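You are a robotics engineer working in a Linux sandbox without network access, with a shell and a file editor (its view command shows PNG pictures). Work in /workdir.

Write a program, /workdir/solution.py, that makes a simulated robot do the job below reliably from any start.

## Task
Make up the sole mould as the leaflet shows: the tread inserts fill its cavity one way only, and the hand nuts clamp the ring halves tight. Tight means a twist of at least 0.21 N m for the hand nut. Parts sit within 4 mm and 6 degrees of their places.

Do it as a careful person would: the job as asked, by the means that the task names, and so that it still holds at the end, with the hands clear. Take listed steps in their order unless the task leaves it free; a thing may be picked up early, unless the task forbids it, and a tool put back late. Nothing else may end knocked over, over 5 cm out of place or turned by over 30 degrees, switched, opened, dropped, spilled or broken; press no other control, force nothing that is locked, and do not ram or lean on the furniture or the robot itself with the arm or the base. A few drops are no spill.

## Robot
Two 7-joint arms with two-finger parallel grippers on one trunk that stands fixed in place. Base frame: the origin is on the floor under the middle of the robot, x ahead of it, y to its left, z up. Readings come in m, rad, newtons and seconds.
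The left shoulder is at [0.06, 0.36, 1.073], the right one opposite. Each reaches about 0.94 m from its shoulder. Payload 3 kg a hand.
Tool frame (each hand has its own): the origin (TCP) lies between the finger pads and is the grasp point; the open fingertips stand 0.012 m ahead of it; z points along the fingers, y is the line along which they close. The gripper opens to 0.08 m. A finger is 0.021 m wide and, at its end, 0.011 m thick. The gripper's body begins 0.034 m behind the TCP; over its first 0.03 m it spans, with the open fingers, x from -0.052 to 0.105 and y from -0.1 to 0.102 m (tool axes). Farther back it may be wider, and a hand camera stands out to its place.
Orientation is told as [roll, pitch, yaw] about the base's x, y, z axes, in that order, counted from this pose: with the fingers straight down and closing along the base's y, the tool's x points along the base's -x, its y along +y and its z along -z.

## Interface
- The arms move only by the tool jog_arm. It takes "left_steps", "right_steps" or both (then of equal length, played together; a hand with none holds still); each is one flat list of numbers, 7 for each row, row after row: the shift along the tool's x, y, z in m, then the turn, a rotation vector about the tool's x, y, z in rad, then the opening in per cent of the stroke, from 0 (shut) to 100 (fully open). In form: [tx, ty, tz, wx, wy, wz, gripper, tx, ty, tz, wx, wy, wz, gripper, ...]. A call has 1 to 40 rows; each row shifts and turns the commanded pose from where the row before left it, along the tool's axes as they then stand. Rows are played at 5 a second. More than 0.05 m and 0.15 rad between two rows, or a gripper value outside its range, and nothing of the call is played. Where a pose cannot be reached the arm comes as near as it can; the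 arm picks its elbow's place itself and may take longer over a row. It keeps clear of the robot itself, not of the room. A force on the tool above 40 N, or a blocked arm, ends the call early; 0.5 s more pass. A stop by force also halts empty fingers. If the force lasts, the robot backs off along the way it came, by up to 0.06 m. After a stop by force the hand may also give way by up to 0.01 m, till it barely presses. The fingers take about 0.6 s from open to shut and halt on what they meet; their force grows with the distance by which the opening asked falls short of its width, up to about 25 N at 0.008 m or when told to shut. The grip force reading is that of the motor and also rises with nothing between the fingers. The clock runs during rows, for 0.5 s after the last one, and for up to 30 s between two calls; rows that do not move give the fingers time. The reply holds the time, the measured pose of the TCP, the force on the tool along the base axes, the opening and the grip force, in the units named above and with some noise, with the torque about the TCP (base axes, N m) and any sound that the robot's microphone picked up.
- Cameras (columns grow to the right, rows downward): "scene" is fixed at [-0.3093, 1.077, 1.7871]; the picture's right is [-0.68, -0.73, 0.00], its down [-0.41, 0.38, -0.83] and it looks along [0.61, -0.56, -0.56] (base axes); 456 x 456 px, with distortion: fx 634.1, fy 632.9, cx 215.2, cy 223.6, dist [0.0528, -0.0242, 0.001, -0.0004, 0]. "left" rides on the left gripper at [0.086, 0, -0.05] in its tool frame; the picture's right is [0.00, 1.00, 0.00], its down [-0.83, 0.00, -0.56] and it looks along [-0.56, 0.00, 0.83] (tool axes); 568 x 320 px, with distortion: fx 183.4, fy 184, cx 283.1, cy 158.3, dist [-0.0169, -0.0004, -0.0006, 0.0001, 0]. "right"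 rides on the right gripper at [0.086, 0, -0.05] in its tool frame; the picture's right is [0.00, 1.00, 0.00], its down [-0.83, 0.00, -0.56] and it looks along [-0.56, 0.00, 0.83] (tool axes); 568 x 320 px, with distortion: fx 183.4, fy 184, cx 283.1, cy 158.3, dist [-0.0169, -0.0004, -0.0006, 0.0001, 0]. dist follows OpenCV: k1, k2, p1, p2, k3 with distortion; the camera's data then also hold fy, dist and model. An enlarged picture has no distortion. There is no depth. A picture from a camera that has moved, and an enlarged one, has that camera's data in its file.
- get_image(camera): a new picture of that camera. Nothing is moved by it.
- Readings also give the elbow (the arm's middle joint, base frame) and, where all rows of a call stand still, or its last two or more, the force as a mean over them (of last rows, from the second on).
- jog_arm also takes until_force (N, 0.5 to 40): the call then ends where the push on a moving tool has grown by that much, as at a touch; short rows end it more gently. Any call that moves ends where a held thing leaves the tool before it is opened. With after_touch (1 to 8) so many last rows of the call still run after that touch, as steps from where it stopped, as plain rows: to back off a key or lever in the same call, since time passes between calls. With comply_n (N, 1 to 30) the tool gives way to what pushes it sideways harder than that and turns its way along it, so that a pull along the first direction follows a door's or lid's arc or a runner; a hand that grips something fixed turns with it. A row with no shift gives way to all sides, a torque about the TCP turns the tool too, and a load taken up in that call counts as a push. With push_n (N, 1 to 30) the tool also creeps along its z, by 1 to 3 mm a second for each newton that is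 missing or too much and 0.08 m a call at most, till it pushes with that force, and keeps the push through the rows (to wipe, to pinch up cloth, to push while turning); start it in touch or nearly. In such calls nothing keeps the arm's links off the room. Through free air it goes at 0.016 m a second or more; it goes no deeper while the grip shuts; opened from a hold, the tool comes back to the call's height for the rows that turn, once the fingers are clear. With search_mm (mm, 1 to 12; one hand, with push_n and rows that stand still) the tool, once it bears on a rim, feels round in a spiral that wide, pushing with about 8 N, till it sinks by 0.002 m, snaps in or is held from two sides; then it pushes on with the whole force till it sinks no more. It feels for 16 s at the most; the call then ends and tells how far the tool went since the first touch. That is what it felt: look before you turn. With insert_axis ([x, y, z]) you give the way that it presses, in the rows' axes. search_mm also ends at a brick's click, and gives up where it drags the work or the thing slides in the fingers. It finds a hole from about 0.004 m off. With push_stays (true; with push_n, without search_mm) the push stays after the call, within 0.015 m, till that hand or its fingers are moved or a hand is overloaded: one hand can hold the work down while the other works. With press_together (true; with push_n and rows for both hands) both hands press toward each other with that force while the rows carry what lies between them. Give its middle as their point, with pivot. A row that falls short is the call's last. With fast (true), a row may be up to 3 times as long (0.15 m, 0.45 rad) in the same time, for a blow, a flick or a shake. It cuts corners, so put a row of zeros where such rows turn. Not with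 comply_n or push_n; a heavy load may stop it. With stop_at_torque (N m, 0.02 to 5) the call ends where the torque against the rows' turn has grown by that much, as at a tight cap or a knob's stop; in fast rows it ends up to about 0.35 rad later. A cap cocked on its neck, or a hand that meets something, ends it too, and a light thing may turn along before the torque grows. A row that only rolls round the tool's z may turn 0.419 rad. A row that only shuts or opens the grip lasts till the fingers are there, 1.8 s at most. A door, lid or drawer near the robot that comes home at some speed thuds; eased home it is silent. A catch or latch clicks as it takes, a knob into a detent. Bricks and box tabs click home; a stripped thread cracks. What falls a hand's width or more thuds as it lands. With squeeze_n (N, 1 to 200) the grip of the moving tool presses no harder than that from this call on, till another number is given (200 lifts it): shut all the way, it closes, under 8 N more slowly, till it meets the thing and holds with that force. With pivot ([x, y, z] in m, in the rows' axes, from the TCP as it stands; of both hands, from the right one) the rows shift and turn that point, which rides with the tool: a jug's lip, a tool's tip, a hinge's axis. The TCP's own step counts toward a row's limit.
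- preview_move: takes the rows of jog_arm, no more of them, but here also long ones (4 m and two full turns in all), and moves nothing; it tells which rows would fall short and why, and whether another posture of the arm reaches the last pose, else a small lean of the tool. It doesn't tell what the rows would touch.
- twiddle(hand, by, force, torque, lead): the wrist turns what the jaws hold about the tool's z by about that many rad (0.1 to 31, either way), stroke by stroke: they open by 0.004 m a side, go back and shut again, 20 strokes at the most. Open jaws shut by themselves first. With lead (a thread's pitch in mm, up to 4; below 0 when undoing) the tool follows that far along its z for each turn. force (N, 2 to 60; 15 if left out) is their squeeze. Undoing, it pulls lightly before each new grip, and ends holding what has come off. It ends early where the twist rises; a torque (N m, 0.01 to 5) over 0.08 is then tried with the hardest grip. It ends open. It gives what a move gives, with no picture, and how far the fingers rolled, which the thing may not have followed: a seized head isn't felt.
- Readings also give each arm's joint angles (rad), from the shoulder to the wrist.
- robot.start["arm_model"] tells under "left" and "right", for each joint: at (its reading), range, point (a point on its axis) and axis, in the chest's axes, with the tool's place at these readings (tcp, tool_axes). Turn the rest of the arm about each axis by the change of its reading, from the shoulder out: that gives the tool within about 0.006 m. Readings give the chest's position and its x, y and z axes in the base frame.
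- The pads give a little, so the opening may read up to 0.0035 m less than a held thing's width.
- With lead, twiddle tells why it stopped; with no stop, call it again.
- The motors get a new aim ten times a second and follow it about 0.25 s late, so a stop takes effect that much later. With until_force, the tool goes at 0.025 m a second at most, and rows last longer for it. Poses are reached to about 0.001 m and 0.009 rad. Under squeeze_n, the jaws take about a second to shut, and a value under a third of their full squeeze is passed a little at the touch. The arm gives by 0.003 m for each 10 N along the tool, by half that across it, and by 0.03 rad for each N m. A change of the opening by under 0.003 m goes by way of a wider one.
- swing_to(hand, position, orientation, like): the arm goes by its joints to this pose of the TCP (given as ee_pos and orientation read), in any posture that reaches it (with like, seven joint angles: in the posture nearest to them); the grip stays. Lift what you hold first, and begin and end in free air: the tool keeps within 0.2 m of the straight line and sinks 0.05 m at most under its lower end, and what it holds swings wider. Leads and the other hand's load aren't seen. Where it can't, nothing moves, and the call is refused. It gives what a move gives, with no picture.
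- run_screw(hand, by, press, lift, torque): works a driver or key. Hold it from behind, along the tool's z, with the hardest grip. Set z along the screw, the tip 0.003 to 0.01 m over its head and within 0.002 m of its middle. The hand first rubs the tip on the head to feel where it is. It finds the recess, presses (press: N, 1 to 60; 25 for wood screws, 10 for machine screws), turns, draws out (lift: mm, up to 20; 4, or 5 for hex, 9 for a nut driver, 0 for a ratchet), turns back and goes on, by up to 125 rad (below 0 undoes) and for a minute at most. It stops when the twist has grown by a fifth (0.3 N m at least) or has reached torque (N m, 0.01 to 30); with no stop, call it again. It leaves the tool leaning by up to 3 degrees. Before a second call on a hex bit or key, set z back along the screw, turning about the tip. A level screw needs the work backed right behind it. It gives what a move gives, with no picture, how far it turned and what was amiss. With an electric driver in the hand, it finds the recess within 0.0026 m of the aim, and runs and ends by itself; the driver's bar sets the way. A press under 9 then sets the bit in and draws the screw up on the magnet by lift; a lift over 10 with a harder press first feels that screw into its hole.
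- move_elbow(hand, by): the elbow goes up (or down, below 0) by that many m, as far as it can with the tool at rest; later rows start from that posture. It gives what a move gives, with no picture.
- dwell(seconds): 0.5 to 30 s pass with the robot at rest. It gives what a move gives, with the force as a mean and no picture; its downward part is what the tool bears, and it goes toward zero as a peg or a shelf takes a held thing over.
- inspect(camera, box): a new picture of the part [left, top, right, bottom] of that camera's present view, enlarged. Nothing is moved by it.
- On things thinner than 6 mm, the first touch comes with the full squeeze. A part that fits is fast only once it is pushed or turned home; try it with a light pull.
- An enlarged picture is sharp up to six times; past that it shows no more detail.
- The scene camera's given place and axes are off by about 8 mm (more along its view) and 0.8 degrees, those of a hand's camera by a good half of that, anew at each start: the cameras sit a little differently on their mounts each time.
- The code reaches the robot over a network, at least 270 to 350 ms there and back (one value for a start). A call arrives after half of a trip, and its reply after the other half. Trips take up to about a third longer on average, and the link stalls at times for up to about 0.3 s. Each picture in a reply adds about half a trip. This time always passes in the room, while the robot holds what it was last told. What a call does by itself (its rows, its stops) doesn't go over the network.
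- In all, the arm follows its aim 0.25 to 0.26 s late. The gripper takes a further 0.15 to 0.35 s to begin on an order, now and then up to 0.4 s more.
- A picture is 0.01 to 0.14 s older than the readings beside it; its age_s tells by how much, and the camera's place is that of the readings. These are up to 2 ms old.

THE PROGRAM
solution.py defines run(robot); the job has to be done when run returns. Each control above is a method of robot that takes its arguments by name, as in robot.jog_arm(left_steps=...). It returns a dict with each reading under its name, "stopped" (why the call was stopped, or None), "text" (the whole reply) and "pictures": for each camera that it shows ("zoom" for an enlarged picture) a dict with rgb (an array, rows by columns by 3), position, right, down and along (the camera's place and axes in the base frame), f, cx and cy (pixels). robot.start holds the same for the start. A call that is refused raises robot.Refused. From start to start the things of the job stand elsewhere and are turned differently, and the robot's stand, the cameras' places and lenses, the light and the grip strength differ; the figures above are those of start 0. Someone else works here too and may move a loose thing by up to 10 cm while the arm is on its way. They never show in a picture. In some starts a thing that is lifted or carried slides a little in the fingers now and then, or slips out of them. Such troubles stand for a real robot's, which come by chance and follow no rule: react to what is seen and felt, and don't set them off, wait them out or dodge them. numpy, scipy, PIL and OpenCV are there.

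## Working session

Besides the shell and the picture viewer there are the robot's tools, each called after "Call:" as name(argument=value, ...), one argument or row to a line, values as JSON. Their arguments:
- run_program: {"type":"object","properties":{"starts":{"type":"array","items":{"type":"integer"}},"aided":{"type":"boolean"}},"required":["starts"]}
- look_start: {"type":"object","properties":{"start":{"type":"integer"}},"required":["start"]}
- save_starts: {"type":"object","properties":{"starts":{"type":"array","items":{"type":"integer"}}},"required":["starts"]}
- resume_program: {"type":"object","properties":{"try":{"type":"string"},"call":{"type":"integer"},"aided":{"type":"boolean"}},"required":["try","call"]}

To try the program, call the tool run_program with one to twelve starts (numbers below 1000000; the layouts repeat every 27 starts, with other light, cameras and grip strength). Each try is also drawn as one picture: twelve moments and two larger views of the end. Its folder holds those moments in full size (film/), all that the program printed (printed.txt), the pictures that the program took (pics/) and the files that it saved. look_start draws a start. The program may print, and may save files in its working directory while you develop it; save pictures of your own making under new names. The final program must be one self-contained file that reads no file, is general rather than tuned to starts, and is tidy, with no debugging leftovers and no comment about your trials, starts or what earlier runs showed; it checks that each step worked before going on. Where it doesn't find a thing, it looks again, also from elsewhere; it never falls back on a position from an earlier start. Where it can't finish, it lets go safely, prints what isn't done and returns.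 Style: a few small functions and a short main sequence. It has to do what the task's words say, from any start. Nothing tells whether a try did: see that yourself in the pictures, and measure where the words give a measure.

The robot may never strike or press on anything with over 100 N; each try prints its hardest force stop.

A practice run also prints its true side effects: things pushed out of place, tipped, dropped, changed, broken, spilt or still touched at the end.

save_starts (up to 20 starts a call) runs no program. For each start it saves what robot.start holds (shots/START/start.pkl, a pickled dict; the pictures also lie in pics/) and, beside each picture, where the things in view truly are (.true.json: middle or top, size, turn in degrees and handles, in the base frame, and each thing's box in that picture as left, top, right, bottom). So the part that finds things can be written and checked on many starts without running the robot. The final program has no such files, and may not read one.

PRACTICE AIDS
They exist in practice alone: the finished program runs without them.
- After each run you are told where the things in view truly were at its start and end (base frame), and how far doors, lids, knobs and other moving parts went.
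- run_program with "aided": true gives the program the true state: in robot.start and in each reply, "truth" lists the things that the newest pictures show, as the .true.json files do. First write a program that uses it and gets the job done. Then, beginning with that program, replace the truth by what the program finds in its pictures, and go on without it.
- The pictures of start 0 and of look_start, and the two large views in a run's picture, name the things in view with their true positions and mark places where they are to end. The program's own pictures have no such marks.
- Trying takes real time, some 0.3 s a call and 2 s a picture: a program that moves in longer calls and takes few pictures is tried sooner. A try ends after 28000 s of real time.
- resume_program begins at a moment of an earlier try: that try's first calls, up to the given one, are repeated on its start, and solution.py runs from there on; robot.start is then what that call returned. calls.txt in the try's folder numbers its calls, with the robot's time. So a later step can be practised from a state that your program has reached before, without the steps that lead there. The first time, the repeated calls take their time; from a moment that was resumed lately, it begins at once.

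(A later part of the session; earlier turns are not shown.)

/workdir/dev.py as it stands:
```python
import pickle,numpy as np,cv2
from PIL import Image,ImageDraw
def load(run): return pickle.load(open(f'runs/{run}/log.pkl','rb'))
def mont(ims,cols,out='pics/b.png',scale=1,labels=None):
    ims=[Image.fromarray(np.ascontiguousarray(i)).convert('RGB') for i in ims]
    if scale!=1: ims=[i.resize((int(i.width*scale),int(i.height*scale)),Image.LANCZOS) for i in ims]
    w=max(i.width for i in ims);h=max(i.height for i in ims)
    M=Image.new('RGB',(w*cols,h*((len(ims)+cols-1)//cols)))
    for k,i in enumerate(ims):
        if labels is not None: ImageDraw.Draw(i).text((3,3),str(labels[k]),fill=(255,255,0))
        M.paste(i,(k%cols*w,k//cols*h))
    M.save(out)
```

Call:
run_program(
  starts=[0,2,3,4],
  aided=true,
)

```text
start 0: the program ran to its end; ended at 1491 s after 969 calls; force stops 14, the hardest at 47 N; side effects: none; picture: runs/017_start0/film.png
truly, at the start (base frame, m): heel tip insert middle [0.723, 0.326, 0.75], turned 70.0 degrees; heel insert middle [0.836, 0.246, 0.75], turned -92.0 degrees; waist insert middle [0.63, 0.423, 0.75], turned -62.0 degrees; size plug middle [0.638, -0.312, 0.767], turned -89.0 degrees; ball insert middle [0.883, 0.42, 0.75], turned -22.0 degrees; ball insert middle [0.616, 0.189, 0.75], turned -26.0 degrees; tread insert middle [0.731, 0.419, 0.75], turned -89.0 degrees; tread insert middle [0.88, 0.341, 0.75], turned 128.0 degrees; toe insert middle [0.637, 0.267, 0.75], turned -120.0 degrees; toe insert middle [0.761, 0.198, 0.75], turned -126.0 degrees; guide pillar middle [0.698, -0.249, 0.763], turned -90.0 degrees; guide pillar middle [0.698, -0.293, 0.763], turned -90.0 degrees;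 guide pillar middle [0.698, -0.337, 0.763], turned -90.0 degrees; guide pillar middle [0.698, -0.381, 0.763], turned -90.0 degrees; ring half middle [0.889, 0.039, 0.755], turned -89.0 degrees; ring half middle [0.824, -0.286, 0.755], turned -93.0 degrees
truly, at the end (base frame, m): heel tip insert middle [0.69, 0.1, 0.77], turned -90.0 degrees; heel insert middle [0.69, 0.064, 0.77], turned -90.0 degrees; waist insert middle [0.69, 0.02, 0.77], turned -91.0 degrees; size plug middle [0.69, 0.03, 0.771], turned -90.0 degrees; ball insert middle [0.673, -0.024, 0.77], turned -90.0 degrees; ball insert middle [0.616, 0.189, 0.75], turned -26.0 degrees; tread insert middle [0.675, -0.064, 0.77], turned -90.0 degrees; tread insert middle [0.715, -0.061, 0.77], turned -90.0 degrees; toe insert middle [0.681, -0.1, 0.77], turned -90.0 degrees; toe insert middle [0.715, -0.102, 0.77], turned -90.0 degrees; guide pillar middle [0.75, 0.126, 0.773], turned -56.0 degrees; guide pillar middle [0.63, 0.125, 0.773], turned -95.0 degrees; guide pillar middle [0.75, -0.124, 0.773], turned -78.0 degrees; guide pillar middle [0.63, -0.125, 0.773], turned -92.0 degrees; ring half middle [0.658, -0.001, 0.785], turned -90.0 degrees; ring half middle [0.729, 0.001, 0.785], turned -90.0 degrees
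at 47 N
   !! stops so far: 14, the hardest at 47 N
   !! stops so far: 14, the hardest at 47 N
   !! stops so far: 14, the hardest at 47 N
   !! stops so far: 14, the hardest at 47 N
   !! stops so far: 14, the hardest at 47 N
   !! stops so far: 14, the hardest at 47 N
   !! stops so far: 14, the hardest at 47 N
   !! stops so far: 14, the hardest at 47 N
   !! stops so far: 14, the hardest at 47 N
   !! stops so far: 14, the hardest at 47 N
   !! stops so far: 14, the hardest at 47 N
   !! stops so far: 14, the hardest at 47 N
   !! stops so far: 14, the hardest at 47 N
   !! stops so far: 14, the hardest at 47 N
   !! stops so far: 14, the hardest at 47 N
   !! stops so far: 14, the hardest at 47 N
   !! stops so far: 14, the hardest at 47 N
   !! stops so far: 14, the hardest at 47 N
  grip t=1296.2 [ 0.6  0.1 -0.4] F [-0.4  0.7 -0.1] w 28.2 25.0
   !! stops so far: 14, the hardest at 47 N
   !! stops so far: 14, the hardest at 47 N
   !! stops so far: 14, the hardest at 47 N
   !! stops so far: 14, the hardest at 47 N
   !! stops so far: 14, the hardest at 47 N
   !! stops so far: 14, the hardest at 47 N
   !! stops so far: 14, the hardest at 47 N
   !! stops so far: 14, the hardest at 47 N
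   !! stops so far: 14, the hardest at 47 N
   !! stops so far: 14, the hardest at 47 N
   !! stops so far: 14, the hardest at 47 N
   !! stops so far: 14, the hardest at 47 N
   !! stops so far: 14, the hardest at 47 N
   !! stops so far: 14, the hardest at 47 N
   !! stops so far: 14, the hardest at 47 N
   !! stops so far: 14, the hardest at 47 N
  down t=1319.3 [ 0.9 -0.1 -8.1] F [1.5 0.7 0.1] w 28.2 25.1
   !! stops so far: 14, the hardest at 47 N
  push t=1321.7 [ 0.9 -0.1 -8.1] F [-0.4  0.3  4.2] w 28.2 25.0
[]
   !! stops so far: 14, the hardest at 47 N
   !! fingers rolled: 18.85
   !! strokes: 7
  twiddle t=1387.2 [-1.8 -0.4 -9.6] F [0.  0.4 0.3] w 44.4 0.0
[0.001, 0.018, -1.587] [0. 0. 0.] None
[]
   !! stops so far: 14, the hardest at 47 N
   !! fingers rolled: 15.708
   !! strokes: 6
  twiddle t=1450.6 [  0.6   0.8 -15.4] F [ 0.2 -0.1  0.4] w 44.4 0.2
[0.015, 0.016, -1.595] [ 0. -0. -0.] None
[]
   !! stops so far: 14, the hardest at 47 N
   !! fingers rolled: 4.939
   !! strokes: 4
   !! stopped: the twist at the wrist rose to the torque asked for
  twiddle t=1488.8 [  0.7  -0.7 -15.2] F [ 0.1 -0.5 -0.1] w 44.3 0.1
[0.008, -0.012, -0.258] [-0.  0. -0.] the twist at the wrist rose to the torque asked for
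[]
   !! stops so far: 14, the hardest at 47 N

start 2: the program ran to its end; ended at 1380 s after 872 calls; force stops 0; side effects: none; picture: runs/017_start2/film.png
truly, at the start (base frame, m): heel tip insert middle [0.723, 0.326, 0.75], turned 70.0 degrees; heel insert middle [0.795, 0.249, 0.75], turned -82.0 degrees; waist insert middle [0.637, 0.413, 0.75], turned -65.0 degrees; size plug middle [0.649, -0.324, 0.767], turned -92.0 degrees; ball insert middle [0.866, 0.396, 0.75], turned 8.0 degrees; ball insert middle [0.605, 0.222, 0.75], turned -2.0 degrees; tread insert middle [0.729, 0.423, 0.75], turned -96.0 degrees; tread insert middle [0.888, 0.255, 0.75], turned -167.0 degrees; toe insert middle [0.61, 0.293, 0.75], turned -126.0 degrees; toe insert middle [0.725, 0.247, 0.75], turned -106.0 degrees; guide pillar middle [0.698, -0.249, 0.763], turned -90.0 degrees; guide pillar middle [0.698, -0.293, 0.763], turned -90.0 degrees; guide pillar middle [0.698, -0.337, 0.763], turned -90.0 degrees; guide pillar middle [0.698, -0.381, 0.763], turned -90.0 degrees; ring half middle [0.845, 0.054, 0.755], turned -76.0 degrees; ring half middle [0.863, -0.3, 0.755], turned -105.0 degrees
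truly, at the end (base frame, m): heel tip insert middle [0.69, 0.1, 0.77], turned -90.0 degrees; heel insert middle [0.69, 0.064, 0.77], turned -90.0 degrees; waist insert middle [0.69, 0.018, 0.77], turned -91.0 degrees; size plug middle [0.69, 0.029, 0.771], turned -90.0 degrees; ball insert middle [0.672, -0.025, 0.77], turned -90.0 degrees; ball insert middle [0.712, -0.025, 0.77], turned -90.0 degrees; tread insert middle [0.675, -0.064, 0.77], turned -89.0 degrees; tread insert middle [0.714, -0.063, 0.77], turned -90.0 degrees; toe insert middle [0.681, -0.1, 0.77], turned -89.0 degrees; toe insert middle [0.715, -0.102, 0.77], turned -90.0 degrees; guide pillar middle [0.751, 0.125, 0.773], turned -57.0 degrees; guide pillar middle [0.631, 0.125, 0.773], turned -79.0 degrees; guide pillar middle [0.75, -0.125, 0.773], turned -90.0 degrees; guide pillar middle [0.631, -0.125, 0.773], turned -79.0 degrees; ring half middle [0.659, -0.001, 0.785], turned -90.0 degrees; ring half middle [0.729, 0.0, 0.785], turned -90.0 degrees
.4 -0.2 -4.7] w 51.8 26.3
([0.846, 0.055, 0.829], -76.0, 0) [-0.1  0.  -0. ]
  above t=890.7 [-0.8  0.2 32.3] F [-0.4  0.4 -5. ] w 51.8 26.4
([0.659, 0.0, 0.817], -90.0, 0) [-0.006, 0.296, 3.14]
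  down t=898.9 [0.3 1.5 0.1] F [-0.9  0.7 -2.8] w 51.8 25.7
True
END ([0.659, 0.0, 0.785], -90.0, 0)
red
([0.863, -0.3, 0.755], -105.0, 0)
 yaw 2.8797932657906435 lean 0.3 0.6940146138923164
  grip t=928.9 [ 1.6 -0.8  1.5] F [ 0.2 -0.3  0.4] w 51.9 25.9
  lift t=931.0 [ 0.7 -0.7 74.6] F [ 0.3 -0.3 -4.9] w 51.9 26.3
([0.862, -0.3, 0.829], -106.0, 0) [-0.1 -0.1 -0. ]
  above t=947.9 [ 0.1 -0.6 32.3] F [-0.4  0.  -4.4] w 51.9 25.4
([0.726, -0.001, 0.818], -91.0, 0) [-0.005, 0.301, 3.135]
  down t=952.6 [ 0.  -0.3 19.2] F [-0.6  0.8 -3.5] w 51.6 25.9
  {'push_n': 14, 'comply_n': 1} t=956.3 [ 1.8  1.9 12.3] F [ 0.4 -0.1  9.8] w 52.0 26.3
   !! the right tool went since the first touch: [0.0015, -0.0013, -0.0133]
   !! stopped in row 12 (right hand): it sank and bears again, or is held from two sides; the commanded pose is now the measured one
  {'push_n': 14, 'search_mm': 3} t=961.9 [ 3.  -0.6  0.1] F [ 0.   1.1 -1.2] w 52.0 25.1
True
END ([0.729, 0.001, 0.785], -90.0, 0)
[array([ 0.6, -0.3,  0.8]), array([ 0.6, -0.4,  0.8]), array([ 0.6, -0.4,  0.8])]
  grip t=1040.0 [-0.8 -0.7  1.4] F [0.9 0.5 0.8] w 28.2 25.9
  down t=1061.4 [-1.2 -0.1 -1.2] F [0.6 0.  0.6] w 28.2 26.0
  push t=1063.8 [-1.2 -0.1 -1.2] F [ 0.3 -1.6  6.5] w 28.2 25.7
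[]
   !! fingers rolled: 2.793
   !! strokes: 2
   !! stopped: the grip shut on nothing
  twiddle t=1086.8 [ 0.4  1.  -3.6] F [ 0.3  0.2 -0.4] w 0.2 0.1
[0.004, 0.004, 1.924] [ 0. -0. -0.] the grip shut on nothing
[]
[array([ 0.6, -0.4,  0.8]), array([ 0.6, -0.4,  0.8])]
  grip t=1161.8 [-0.8  0.   1.2] F [-0.3  0.1  2.1] w 28.7 26.6
  down t=1179.3 [ 0.   0.6 -0.2] F [0.  0.4 0.5] w 28.7 26.2
  push t=1181.7 [-1.2 -0.7 -7.3] F [-2.1 -3.   6.3] w 28.6 25.7
[]
   !! fingers rolled: 18.85
   !! strokes: 7
  twiddle t=1247.9 [ -0.9   0.  -11.8] F [-0.1 -0.2 -0.4] w 44.6 0.1
[0.006, 0.015, -1.582] [-0. -0. -0.] None
[]
   !! fingers rolled: 15.708
   !! strokes: 6
  twiddle t=1312.4 [ -0.3  -1.6 -14.4] F [ 0.7 -0.2 -0.1] w 44.6 0.0
[0.014, 0.011, -1.59] [ 0.  0. -0.] None
[]
   !! fingers rolled: 10.437
   !! strokes: 7
   !! stopped: the twist at the wrist rose to the torque asked for
  twiddle t=1377.6 [ -2.1  -1.1 -12.7] F [-0.5  0.4 -0.5] w 43.9 0.1
[0.003, -0.03, 0.393] [-0. -0.  0.] the twist at the wrist rose to the torque asked for
[]

start 3: the program ran to its end; ended at 1574 s after 889 calls; force stops 0; side effects: none; picture: runs/017_start3/film.png
truly, at the start (base frame, m): heel tip insert middle [0.729, 0.318, 0.75], turned 93.0 degrees; heel insert middle [0.802, 0.223, 0.75], turned -82.0 degrees; waist insert middle [0.626, 0.451, 0.75], turned -69.0 degrees; size plug middle [0.642, -0.307, 0.767], turned -104.0 degrees; ball insert middle [0.805, 0.451, 0.75], turned 8.0 degrees; ball insert middle [0.629, 0.205, 0.75], turned -9.0 degrees; tread insert middle [0.734, 0.422, 0.75], turned -99.0 degrees; tread insert middle [0.81, 0.292, 0.75], turned 177.0 degrees; toe insert middle [0.61, 0.288, 0.75], turned -135.0 degrees;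 toe insert middle [0.7, 0.232, 0.75], turned -110.0 degrees; guide pillar middle [0.698, -0.249, 0.763], turned -90.0 degrees; guide pillar middle [0.698, -0.293, 0.763], turned -90.0 degrees; guide pillar middle [0.698, -0.337, 0.763], turned -90.0 degrees; guide pillar middle [0.698, -0.381, 0.763], turned -90.0 degrees; ring half middle [0.905, 0.126, 0.755], turned -91.0 degrees; ring half middle [0.878, -0.198, 0.755], turned -78.0 degrees
truly, at the end (base frame, m): heel tip insert middle [0.71, 0.199, 0.755], turned -96.0 degrees; heel insert middle [0.69, 0.067, 0.77], turned -90.0 degrees; waist insert middle [0.69, 0.021, 0.77], turned -90.0 degrees; size plug middle [0.689, 0.032, 0.771], turned -89.0 degrees; ball insert middle [0.673, -0.026, 0.77], turned -91.0 degrees; ball insert middle [0.712, -0.027, 0.77], turned -91.0 degrees; tread insert middle [0.675, -0.064, 0.77], turned -89.0 degrees; tread insert middle [0.714, -0.063, 0.77], turned -89.0 degrees; toe insert middle [0.681, -0.1, 0.77], turned -89.0 degrees; toe insert middle [0.714, -0.101, 0.77], turned -90.0 degrees; guide pillar middle [0.751, 0.125, 0.773], turned -65.0 degrees; guide pillar middle [0.63, 0.124, 0.773], turned -79.0 degrees; guide pillar middle [0.751, -0.125, 0.773], turned -101.0 degrees; guide pillar middle [0.631, -0.125, 0.773], turned -102.0 degrees; ring half middle [0.658, -0.001, 0.785], turned -90.0 degrees; ring half middle [0.729, -0.001, 0.785], turned -90.0 degrees
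.127, 0.829], -91.0, 0) [-0.1  0.1 -0. ]
  above t=962.5 [ 1.  -0.5 33.7] F [-0.1 -0.1 -5.3] w 51.6 36.0
([0.658, -0.001, 0.818], -91.0, 0) [-0.004, 0.395, 3.133]
  down t=971.3 [0.4 0.1 1.1] F [ 0.   1.  -3.5] w 51.6 35.9
True
END ([0.658, 0.0, 0.785], -90.0, 0)
red
([0.878, -0.198, 0.755], -78.0, 0)
 yaw 3.3510321638291125 lean 0.4 0.7130489745901692
  grip t=1002.3 [-0.6  0.7  0. ] F [-0.6 -1.3  3.2] w 51.9 35.6
  lift t=1004.6 [-2.1  0.3 74.5] F [-0.1  0.4 -4.1] w 51.5 35.6
([0.878, -0.198, 0.83], -78.0, 0) [-0.1 -0.1  0. ]
  above t=1021.2 [ 0.9 -0.9 32.3] F [ 0.  -0.1 -5. ] w 51.5 35.8
([0.73, -0.001, 0.818], -90.0, 0) [-0.001, 0.397, -3.134]
  down t=1030.1 [-0.7 -0.1  0.2] F [-0.1 -0.5 -2.4] w 51.5 36.3
True
END ([0.729, -0.001, 0.785], -90.0, 0)
[array([ 0.7, -0.4,  0.8]), array([ 0.7, -0.3,  0.8]), array([ 0.6, -0.2,  0.8]), array([ 0.6, -0.4,  0.8])]
  grip t=1107.7 [0.2 1.2 0.4] F [-0.1 -0.2  0.1] w 28.6 36.6
  down t=1121.6 [ 0.7  0.6 -7.2] F [0.9 0.9 1. ] w 28.6 36.3
  push t=1124.1 [ 0.7  0.6 -7.2] F [1.6 0.8 6.1] w 28.6 35.6
[]
   !! fingers rolled: 18.675
   !! strokes: 7
  twiddle t=1191.5 [  1.3  -0.2 -11. ] F [ 0.4 -0.9  0.3] w 44.8 0.0
[0.003, -0.001, -1.399] [ 0. -0. -0.] None
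[]
   !! fingers rolled: 15.533
   !! strokes: 6
  twiddle t=1257.2 [ -0.4   0.7 -14.9] F [ 0.   0.4 -0.8] w 44.6 0.1
[-0.006, -0.016, -1.234] [-0.  0.  0.] None
[]
   !! fingers rolled: 5.061
   !! strokes: 4
   !! stopped: the twist at the wrist rose to the torque asked for
  twiddle t=1296.5 [  1.4  -0.  -14.9] F [-0.1  0.3  0.6] w 44.8 0.1
[-0.009, -0.005, -0.082] [-0.  0. -0.] the twist at the wrist rose to the torque asked for
[]
[array([ 0.6, -0.3,  0.8]), array([ 0.6, -0.4,  0.8])]
  grip t=1364.7 [ 0.9  0.1 -0.9] F [-1.1 -0.2 -0.1] w 28.7 35.5
  down t=1384.2 [  0.5  -1.2 -10. ] F [-0.4 -1.5  1.1] w 28.7 36.0
  push t=1386.6 [  0.5  -1.3 -10. ] F [0.8 0.8 5.2] w 28.7 35.9
[]
   !! fingers rolled: 18.85
   !! strokes: 7
  twiddle t=1453.9 [  0.8  -0.8 -12.6] F [-0.1 -0.3 -0.3] w 44.9 0.1
[-0.002, 0.013, -1.57] [0. 0. 0.] None
[]
   !! fingers rolled: 15.708
   !! strokes: 6
  twiddle t=1521.2 [ -0.6  -1.5 -15.5] F [-0.9 -0.3  0.2] w 45.4 0.1
[0.002, 0.013, -1.583] [ 0.  0. -0.] None
[]
   !! fingers rolled: 7.435
   !! strokes: 5
   !! stopped: the twist at the wrist rose to the torque asked for
  twiddle t=1571.9 [ -0.8  -1.7 -15.5] F [-0.4  0.7 -0.1] w 44.7 0.1
[0.006, -0.008, 0.305] [-0. -0. -0.] the twist at the wrist rose to the torque asked for
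[]

start 4: the program ran to its end; ended at 1534 s after 814 calls; force stops 0; side effects: none; picture: runs/017_start4/film.png
truly, at the start (base frame, m): heel tip insert middle [0.717, 0.328, 0.75], turned 90.0 degrees; heel insert middle [0.833, 0.239, 0.75], turned -75.0 degrees; waist insert middle [0.658, 0.418, 0.75], turned -65.0 degrees; size plug middle [0.662, -0.328, 0.767], turned -88.0 degrees; ball insert middle [0.877, 0.384, 0.75], turned 23.0 degrees; ball insert middle [0.609, 0.195, 0.75], turned -39.0 degrees; tread insert middle [0.745, 0.391, 0.75], turned -90.0 degrees; tread insert middle [0.798, 0.322, 0.75], turned 155.0 degrees; toe insert middle [0.64, 0.305, 0.75], turned -132.0 degrees; toe insert middle [0.758, 0.254, 0.75], turned -98.0 degrees; guide pillar middle [0.698, -0.249, 0.763], turned -90.0 degrees; guide pillar middle [0.698, -0.293, 0.763], turned -90.0 degrees; guide pillar middle [0.698, -0.337, 0.763], turned -90.0 degrees; guide pillar middle [0.698, -0.381, 0.763], turned -90.0 degrees; ring half middle [0.891, 0.035, 0.755], turned -98.0 degrees; ring half middle [0.871, -0.294, 0.755], turned -101.0 degrees
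truly, at the end (base frame, m): heel tip insert middle [0.69, 0.1, 0.77], turned -91.0 degrees; heel insert middle [0.689, 0.064, 0.77], turned -91.0 degrees; waist insert middle [0.69, 0.02, 0.77], turned -91.0 degrees; size plug middle [0.689, 0.031, 0.771], turned -90.0 degrees; ball insert middle [0.671, -0.026, 0.77], turned -90.0 degrees; ball insert middle [0.711, -0.024, 0.77], turned -90.0 degrees; tread insert middle [0.675, -0.064, 0.77], turned -90.0 degrees; tread insert middle [0.714, -0.062, 0.77], turned -90.0 degrees; toe insert middle [0.681, -0.1, 0.77], turned -90.0 degrees; toe insert middle [0.714, -0.102, 0.77], turned -89.0 degrees; guide pillar middle [0.751, 0.125, 0.773], turned -56.0 degrees; guide pillar middle [0.63, 0.125, 0.773], turned -91.0 degrees; guide pillar middle [0.75, -0.125, 0.773], turned -94.0 degrees; guide pillar middle [0.63, -0.126, 0.773], turned -99.0 degrees; ring half middle [0.658, -0.001, 0.785], turned -90.0 degrees; ring half middle [0.729, -0.001, 0.785], turned -90.0 degrees
1.8 38.2
  lift t=868.4 [-0.1 -0.3 74.3] F [ 0.1 -1.  -5.1] w 51.8 37.6
([0.891, 0.035, 0.83], -98.0, 0) [-0.   0.1 -0. ]
  above t=885.8 [ 0.5 -0.3 32.9] F [ 0.  -0.5 -5.6] w 51.8 38.3
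([0.658, -0.001, 0.817], -90.0, 0) [0.002, 0.495, 3.134]
  down t=894.4 [-0.6 -0.5  1.8] F [ 0.5  0.  -4. ] w 51.8 37.7
True
END ([0.658, -0.001, 0.785], -90.0, 0)
red
([0.871, -0.294, 0.755], -101.0, 0)
 yaw 2.949606435870417 lean 0.3 0.7027465454347446
  grip t=927.8 [-0.4  0.3  0.1] F [-1.1 -1.  -0.3] w 51.5 37.6
  lift t=930.1 [-0.3 -1.8 73.9] F [-0.5  0.1 -5. ] w 51.5 37.7
([0.872, -0.296, 0.83], -101.0, 0) [-0.1 -0.   0.1]
  above t=947.8 [-0.4 -0.3 34.6] F [-0.7 -0.1 -4.5] w 51.5 38.2
([0.728, 0.0, 0.819], -90.0, 0) [0.001, 0.298, 3.14]
  down t=956.6 [-0.6 -0.9 -0.2] F [-1.2 -0.5 -2.7] w 51.5 38.2
True
END ([0.729, 0.0, 0.785], -90.0, 0)
[array([ 0.7, -0.3,  0.8]), array([ 0.6, -0.4,  0.8])]
  grip t=1030.4 [-1.4 -0.   2.1] F [ 0.2 -0.1  0. ] w 28.5 38.1
  down t=1054.2 [-0.1 -0.6 -6.9] F [0.  1.4 0.4] w 28.6 38.1
  push t=1056.7 [-0.1 -0.6 -7. ] F [4.7 4.  4. ] w 28.6 37.9
[]
   !! fingers rolled: 18.5
   !! strokes: 7
  twiddle t=1124.2 [ 1.8  0.8 -8.7] F [ 0.2  0.  -0.8] w 44.2 0.1
[0.001, 0.006, -1.247] [0. 0. 0.] None
[]
   !! fingers rolled: 15.708
   !! strokes: 6
  twiddle t=1189.2 [  0.   -1.2 -11.7] F [-0.5 -0.1  0.3] w 44.2 0.1
[0.002, 0.007, -1.251] [-0.  0.  0.] None
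[]
   !! fingers rolled: 6.807
   !! strokes: 5
   !! stopped: the twist at the wrist rose to the torque asked for
  twiddle t=1239.5 [  0.2   0.5 -12.4] F [0.5 0.2 0.2] w 44.1 0.1
[0.005, -0.004, 1.208] [ 0. -0.  0.] the twist at the wrist rose to the torque asked for
[]
[array([ 0.6, -0.4,  0.8]), array([ 0.6, -0.4,  0.8])]
  grip t=1316.4 [-0.5 -0.4 -0.9] F [-0.7  0.1  1.1] w 28.8 37.7
  down t=1335.0 [ 0.2  0.  -3.1] F [0.  0.6 0.3] w 28.8 38.1
  push t=1337.5 [ 0.  -0.9 -7.8] F [-2.5 -1.8  5.8] w 28.8 37.7
[]
   !! fingers rolled: 18.85
   !! strokes: 7
  twiddle t=1403.5 [  0.    0.2 -12.5] F [-0.4 -0.8  0.3] w 44.7 0.0
[0.0, 0.008, -1.581] [ 0.  0. -0.] None
[]
   !! fingers rolled: 15.533
   !! strokes: 6
  twiddle t=1468.2 [  0.1   0.5 -15.6] F [0.2 0.7 0. ] w 44.7 0.0
[0.012, 0.012, -1.424] [ 0. -0.  0.] None
[]
   !! fingers rolled: 7.767
   !! strokes: 7
   !! stopped: the twist at the wrist rose to the torque asked for
  twiddle t=1531.8 [  0.6   0.2 -17.6] F [-0.8  0.3  0.5] w 44.3 0.2
[0.008, -0.013, 0.163] [ 0. -0.  0.] the twist at the wrist rose to the torque asked for
[]
```

```bash
cd /workdir; for s in 0 2 3 4; do echo "== $s"; grep -v "stops so far" runs/017_start$s/printed.txt | grep -E "^[a-z]|moved|DROP|LOST|FAIL|!!|push_n|stage" | grep -vE "^(heel_tip|heel|waist|toe_far|toe_near|tread_far|tread_near|ball_far|ball_near) \(|fingers rolled|strokes|twist at" | cut -c1-130 | tr '\n' '|' | cut -c1-3000; echo; done; grep -A14 "^heel_tip$" runs/017_start3/printed.txt | cut -c1-200
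```

```text
== 0
heel_tip|  {'push_n': 14, 'comply_n': 1} t=62.7 [-1.2  0.4 -0.3] F [-1.7  0.7 13.3] w 10.7 25.3|heel|waist|  {'push_n': 14, 'comply_n': 1} t=178.4 [2.3 0.  0.8] F [-1.2 -0.1 13.3] w 10.8 24.7|toe_far|toe_near|  {'push_n': 14, 'comply_n': 1} t=300.3 [-1.5  0.3 -1.5] F [-1.3  1.2 15. ] w 15.0 25.4|tread_far| stage -2.766441761412307 0.2|tread_near|  {'push_n': 14, 'comply_n': 1} t=445.5 [ 0.2 -0.6  9.1] F [-0.5  2.3 12.3] w 15.1 24.7|   !! the left tool went since the first touch: [-0.0006, 0.0009, -0.0084]|   !! stopped in row 12 (left hand): it sank and bears again, or is held from two sides; the commanded pose is now the measured on|  {'push_n': 14, 'search_mm': 3} t=454.9 [ 1.   0.6 -0. ] F [ 0.6  1.  -0.4] w 15.1 25.2|ball_far|   !! stopped in row 1 (left hand): the force on the tool passed its limit at 40 N (the readings are from after the stop); the com|   !! stopped in row 1 (left hand): the force on the tool passed its limit at 40 N (the readings are from after the stop); the com|   !! stopped in row 3 (left hand): the force on the tool passed its limit at 41 N (the readings are from after the stop); the com|   !! stopped in row 1 (left hand): the force on the tool passed its limit at 40 N (the readings are from after the stop); the com|   !! stopped in row 1 (left hand): the force on the tool passed its limit at 41 N (the readings are from after the stop); the com|   !! stopped in row 1 (left hand): the force on the tool passed its limit at 43 N (the readings are from after the stop); the com|   !! stopped in row 1 (left hand): the force on the tool passed its limit at 40 N (the readings are from after the stop); the com|   !! stopped in row 1 (left hand): the force on the tool passed its limit at 46 N (the readings are from after the stop); the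 com|   !! stopped in row 1 (left hand): the force on the tool passed its limit at 45 N (the readings are from after the stop); the com|   !! stopped in row 1 (left hand): the force on the tool passed its limit at 40 N (the readings are from after the stop); the com|   !! stopped in row 1 (left hand): the force on the tool passed its limit at 41 N (the readings are from after the stop); the com|   !! stopped in row 1 (left hand): the force on the tool passed its limit at 40 N (the readings are from after the stop); the com|   !! stopped in row 1 (left hand): the force on the tool passed its limit at 47 N (the readings are from after the stop); the com|   !! stopped in row 1 (left hand): the force on the tool passed its limit at 45 N (the readings are from after the stop); the com|ball_near| stage -3.0019663134302466 0.2|  {'push_n': 14, 'comply_n': 1} t=729.3 [ 0.1 -0.2 -1.5] F [ 0.2 -1.3 13.1] w 15.6 25.0|plug ([0.638, -0.312, 0.767], -89.0, 0)|pillar -125 60|pillar -125 -60|  {'push_n': 14, 'comply_n': 1} t=904.3 [ 0.7  0.6 -1. ] F [ 0.2  0.  14.3] w 9.0 25.4|pillar 125 60|pillar 125 -60|blue|  {'push_n': 14, 'comply_n': 1} t=1061.2 [ 0.  -0.6  0.4] F [-0.2 -0.9  8.6] w 51.8 24.5|red|  {'push_n':

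== 2
heel_tip|  {'push_n': 14, 'comply_n': 1} t=50.8 [-1.   1.  -1.1] F [-2.4  0.5 14.7] w 10.7 26.6|heel|  moved|waist|toe_far|toe_near|  {'push_n': 14, 'comply_n': 1} t=300.0 [0.6 1.2 0.5] F [ 0.2 -0.4 13.3] w 14.7 25.8|tread_far| stage -2.9146998508305293 0.30000000000000004|tread_near|ball_far|ball_near| stage -3.0019663134302457 0.1|plug ([0.649, -0.324, 0.767], -92.0, 0)|  {'push_n': 14, 'comply_n': 1} t=630.0 [ 0.6 -0.2  1.2] F [-1.5 -0.6 15.2] w 12.7 25.4|pillar -125 60|  {'push_n': 14, 'comply_n': 1} t=684.2 [-0.5  0.3 -1.1] F [-0.6 -0.5 13.9] w 8.9 26.2|pillar -125 -60|pillar 125 60|pillar 125 -60|blue|red|  {'push_n': 14, 'comply_n': 1} t=956.3 [ 1.8  1.9 12.3] F [ 0.4 -0.1  9.8] w 52.0 26.3|   !! the right tool went since the first touch: [0.0015, -0.0013, -0.0133]|   !! stopped in row 12 (right hand): it sank and bears again, or is held from two sides; the commanded pose is now the measured o|  {'push_n': 14, 'search_mm': 3} t=961.9 [ 3.  -0.6  0.1] F [ 0.   1.1 -1.2] w 52.0 25.1|   !! stopped: the grip shut on nothing|

== 3
heel_tip|  {'push_n': 14, 'comply_n': 1} t=60.1 [-0.4  0.3  4.1] F [-0.1  0.2 14.2] w 10.7 36.0|   !! the left tool went since the first touch: [-0.0016, -0.0019, -0.0001]|   !! stopped in row 12 (left hand): it sank and bears again, or is held from two sides; the commanded pose is now the measured on|  {'push_n': 14, 'search_mm': 3} t=67.3 [-2.1 -3.4  4.1] F [-0.9  0.2  1.7] w 10.7 35.8|  FAILED ([0.691, 0.099, 0.77], -91.0, 0)|   !! stopped in row 1 (left hand): the held thing left the tool; the commanded pose is now the measured one|  DROPPED|  LOST ([0.709, 0.199, 0.755], -96.0, 14)|heel|waist|  {'push_n': 14, 'comply_n': 1} t=228.4 [ 1.3 -0.9  5. ] F [-1.1  0.6 12.6] w 10.8 35.8|   !! the left tool went since the first touch: [0.0015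, -0.0013, -0.0002]|   !! stopped in row 12 (left hand): it sank and bears again, or is held from two sides; the commanded pose is now the measured on|  {'push_n': 14, 'search_mm': 3} t=233.7 [ 2.9 -2.5  4.1] F [-0.4 -0.2  0.6] w 10.8 36.0|  FAILED ([0.69, 0.017, 0.77], -91.0, 0)|toe_far|   !! stopped in row 11 (left hand): the held thing left the tool; the commanded pose is now the measured one|  {'push_n': 14, 'comply_n': 1} t=356.6 [0.5 0.2 7.3] F [ 2.7 -0.4 12. ] w 0.0 25.7|   !! the left tool went since the first touch: [0.0001, -0.0029, 0.0]|  {'push_n': 14, 'search_mm': 3} t=374.1 [ 0.6 -3.1  7.5] F [0.8 0.  7.6] w 0.0 25.1|  FAILED ([0.715, -0.102, 0.77], -90.0, 0)|  LOST ([0.714, -0.1, 0.77], -88.0, 0)|toe_near|tread_far|  {'push_n': 14, 'comply_n': 1} t=503.1 [ 0.3 -0.1  0.2] F [ 0.9  0.3 13.9] w 14.4 35.3|tread_near|ball_far|  {'push_n': 14, 'comply_n': 1} t=617.2 [0.6 0.1 0.7] F [ 1.1  0.7 12.5] w 16.0 36.4|ball_near|  {'push_n': 14, 'comply_n': 1} t=671.5 [ 1.3 -0.7 -0.3] F [ 0.   0.1 14.1] w 15.6 36.0|plug ([0.642, -0.307, 0.767], -104.0, 0)|  {'push_n': 14, 'comply_n': 1} t=736.6 [0.4 1.2 9.5] F [-1.7 -0.4 13.6] w 12.6 36.2|   !! the right tool went since the first touch: [-0.0027, 0.0017, -0.0096]|   !! stopped in row 12 (right hand): it sank and bears again, or is held from two sides; the commanded pose is now the measured o|  {'push_n': 14, 'search_mm': 3} t=741.6 [-0.8  2.2  1.4] F [ 0.1 -1.1  0.3] w 12.6 35.8|pillar -125 60|  {'push_n': 14, 'comply_n': 1} t=783.9 [1.6 0.6 1.5] F [-0.5  0.1 12.9] w 9.0 36.6|pillar -125 -60|pillar 125 60|pillar 125 -60|  {'push_n': 14, 'comply_n': 1} t=923.0 [ 1.5  0.1 -5.1] F [-0.5  0.  14.1] w 9.3 35.5|blue|red|

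== 4
heel_tip|  {'push_n': 14, 'comply_n': 1} t=58.5 [-2.7  0.6  1.1] F [ 0.2  0.3 12.2] w 10.7 37.7|heel|  {'push_n': 14, 'comply_n': 1} t=128.6 [-1.2  1.5 -0.2] F [ 1.8 -0.5 10.1] w 11.0 37.9|waist|toe_far|toe_near|tread_far|  {'push_n': 14, 'comply_n': 1} t=374.2 [-1.2 -0.   0. ] F [-1.7  1.2 14.9] w 14.5 38.0|tread_near|  {'push_n': 14, 'comply_n': 1} t=424.6 [ 1.5 -0.9  8.5] F [-2.1  1.4 14.6] w 14.5 37.7|   !! the left tool went since the first touch: [-0.0004, 0.0014, -0.0085]|   !! stopped in row 12 (left hand): it sank and bears again, or is held from two sides; the commanded pose is now the measured on|  {'push_n': 14, 'search_mm': 3} t=430.3 [ 1.5  2.5 -0. ] F [-0.8 -1.   0.8] w 14.5 38.1|ball_far|ball_near| stage -3.001966313430246 0.2|plug ([0.662, -0.328, 0.767], -88.0, 0)|pillar -125 60|pillar -125 -60|pillar 125 60|pillar 125 -60|blue|red|

heel_tip
  grip t=30.9 [0.5 0.7 3. ] F [0.1 0.  0.7] w 10.7 36.2
   lift ([0.73, 0.32, 0.8], 93.0, 0) 0.0107
   above ([0.691, 0.099, 0.78], -90.0, 1) 0.0107
  down t=56.4 [-0.9 -0.6  4.8] F [-0.7 -0.7 -0.5] w 10.7 36.2
  {'push_n': 14, 'comply_n': 1} t=60.1 [-0.4  0.3  4.1] F [-0.1  0.2 14.2] w 10.7 36.0
   !! the left tool went since the first touch: [-0.0016, -0.0019, -0.0001]
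   !! stopped in row 12 (left hand): it sank and bears again, or is held from two sides; the commanded pose is now the measured one
  {'push_n': 14, 'search_mm': 3} t=67.3 [-2.1 -3.4  4.1] F [-0.9  0.2  1.7] w 10.7 35.8
  FAILED ([0.691, 0.099, 0.77], -91.0, 0)
  grip t=110.5 [ 0.  -0.1  3.4] F [-0.4  0.8  0.5] w 10.5 36.0
   lift ([0.722, 0.303, 0.801], -91.0, 0) 0.0105
   !! stopped in row 1 (left hand): the held thing left the tool; the commanded pose is now the measured one
   above ([0.709, 0.199, 0.755], -96.0, 14) 0.0
  DROPPED
```

```bash
cd /workdir; grep -v "stops so far" runs/017_start3/printed.txt | sed -n '14,100p' | grep -E "^[a-z]|lift|above|END" | cut -c1-100 | tr '\n' '|'; echo; grep -E "^\(|^\[\(" runs/017_start3/printed.txt | cut -c1-200; echo; grep -v "stops so far" runs/017_start0/printed.txt | grep -A3 "^ball_far$" | cut -c1-400; python - <<'E'
from dev import *
L=load('017_start0'); a=[l for l in L if l['tag'].startswith('ball_far')][:3]
L=load('017_start3'); a+=[l for l in L if l['tag'].startswith('heel_tip')][1:]
a=a[:3]+[a[i] for i in (4,5,7,8,14,15)]
mont([l['pic']['rgb'] for l in a],3,labels=[l['tag'] for l in a])
E
```

```text
   above ([0.709, 0.199, 0.755], -96.0, 14) 0.0|heel|   lift ([0.803, 0.224, 0.8], -83.0, 0) 0.011|   above ([0.69, 0.063, 0.783], -90.0, 0) 0.011|   END ([0.69, 0.067, 0.77], -90.0, 0) [690.3  62.7 768. ]|waist|   lift ([0.625, 0.451, 0.8], -69.0, 0) 0.0108|   above ([0.689, 0.017, 0.779], -91.0, 2) 0.0108|   lift ([0.72, 0.316, 0.798], -89.0, 0) 0.0111|   above ([0.688, 0.019, 0.782], -91.0, 0) 0.0111|   END ([0.69, 0.019, 0.77], -90.0, 0) [688.6  17.5 768. ]|toe_far|   lift ([0.699, 0.234, 0.8], -111.0, 0) 0.0151|   above ([0.715, -0.102, 0.784], -90.0, 1) 0.0151|toe_near|   lift ([0.61, 0.289, 0.8], -135.0, 0) 0.0147|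   above ([0.68, -0.099, 0.782], -90.0, 1) 0.0147|   END ([0.681, -0.1, 0.77], -90.0, 0) [680.8 -99.7 768. ]|tread_far|   lift ([0.811, 0.292, 0.8], 177.0, 0) 0.0144|   above ([0.715, -0.062, 0.784], -90.0, 0) 0.0144|   END ([0.714, -0.062, 0.77], -90.0, 0) [713.8 -63.1 768. ]|tread_near|   lift ([0.732, 0.422, 0.801], -99.0, 0) 0.0148|   above ([0.675, -0.064, 0.784], -90.0, 0) 0.0148|   END ([0.675, -0.064, 0.77], -89.0, 0) [675.6 -63.5 768. ]|ball_far|   lift ([0.629, 0.206, 0.801], -9.0, 0) 0.016|   above ([0.712, -0.027, 0.783], -89.0, 1) 0.016|   END ([0.712, -0.027, 0.77], -89.0, 0) [710.4 -25.6 768. ]|ball_near|   lift ([0.804, 0.451, 0.801], 8.0, 0) 0.0156|   above ([0.674, -0.025, 0.782], -91.0, 0) 0.0156|   END ([0.673, -0.026, 0.77], -91.0, 0) [672.  -25.4 768. ]|heel_tip ([0.71, 0.199, 0.755], -96.0, 14) [691.4  99.  768. ]|heel ([0.69, 0.067, 0.77], -90.0, 0) [690.3  62.7 768. ]|waist ([0.69, 0.019, 0.77], -90.0, 0) [688.6  17.5 768. ]|toe_far ([0.714, -0.101, 0.77], -90.0, 0) [ 713.6 -101.2  768. ]|toe_near ([0.681, -0.1, 0.77], -89.0, 0) [680.8 -99.7 768. ]|tread_far ([0.714, -0.063, 0.77], -89.0, 0) [713.8 -63.1 768. ]|tread_near ([0.675, -0.064, 0.77], -89.0, 0) [675.6 -63.5 768. ]|ball_far ([0.712, -0.027, 0.77], -91.0, 0) [710.4 -25.6 768. ]|ball_near ([0.673, -0.026, 0.77], -91.0, 0) [672.  -25.4 768. ]|plug ([0.642, -0.307, 0.767], -104.0, 0)|  lift t=713.1 [ 0.8 -0.7 69.3] F [ 0.9 -0.6  1. ] w 12.6 36.3|
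([0.691, 0.029, 0.783], -89.0, 0) 0.0126
[([0.75, 0.125, 0.789], 0), ([0.698, -0.293, 0.763], 0), ([0.698, -0.337, 0.763], 0), ([0.698, -0.381, 0.763], 0)] 0.009
[([0.75, 0.125, 0.773], 0), ([0.631, 0.125, 0.792], 0), ([0.698, -0.337, 0.763], 0), ([0.698, -0.381, 0.763], 0)] 0.0087
[([0.75, 0.125, 0.773], 0), ([0.63, 0.125, 0.773], 0), ([0.75, -0.124, 0.791], 0), ([0.698, -0.381, 0.763], 0)] 0.009
[([0.75, 0.125, 0.773], 0), ([0.63, 0.125, 0.773], 0), ([0.75, -0.125, 0.773], 0), ([0.631, -0.125, 0.793], 0)] 0.0088
([0.905, 0.126, 0.755], -91.0, 0)
([0.905, 0.127, 0.829], -91.0, 0) [-0.1  0.1 -0. ]
([0.658, -0.001, 0.818], -91.0, 0) [-0.004, 0.395, 3.133]
([0.878, -0.198, 0.755], -78.0, 0)
([0.878, -0.198, 0.83], -78.0, 0) [-0.1 -0.1  0. ]
([0.73, -0.001, 0.818], -90.0, 0) [-0.001, 0.397, -3.134]

ball_far
   !! stopped in row 1 (left hand): the force on the tool passed its limit at 40 N (the readings are from after the stop); the commanded pose is now the measured one
  grip t=483.4 [ 0.3  0.  20.7] F [-0.2  0.7 -0.3] w 0.0 17.9
   !! stopped in row 1 (left hand): the force on the tool passed its limit at 40 N (the readings are from after the stop); the commanded pose is now the measured one
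```

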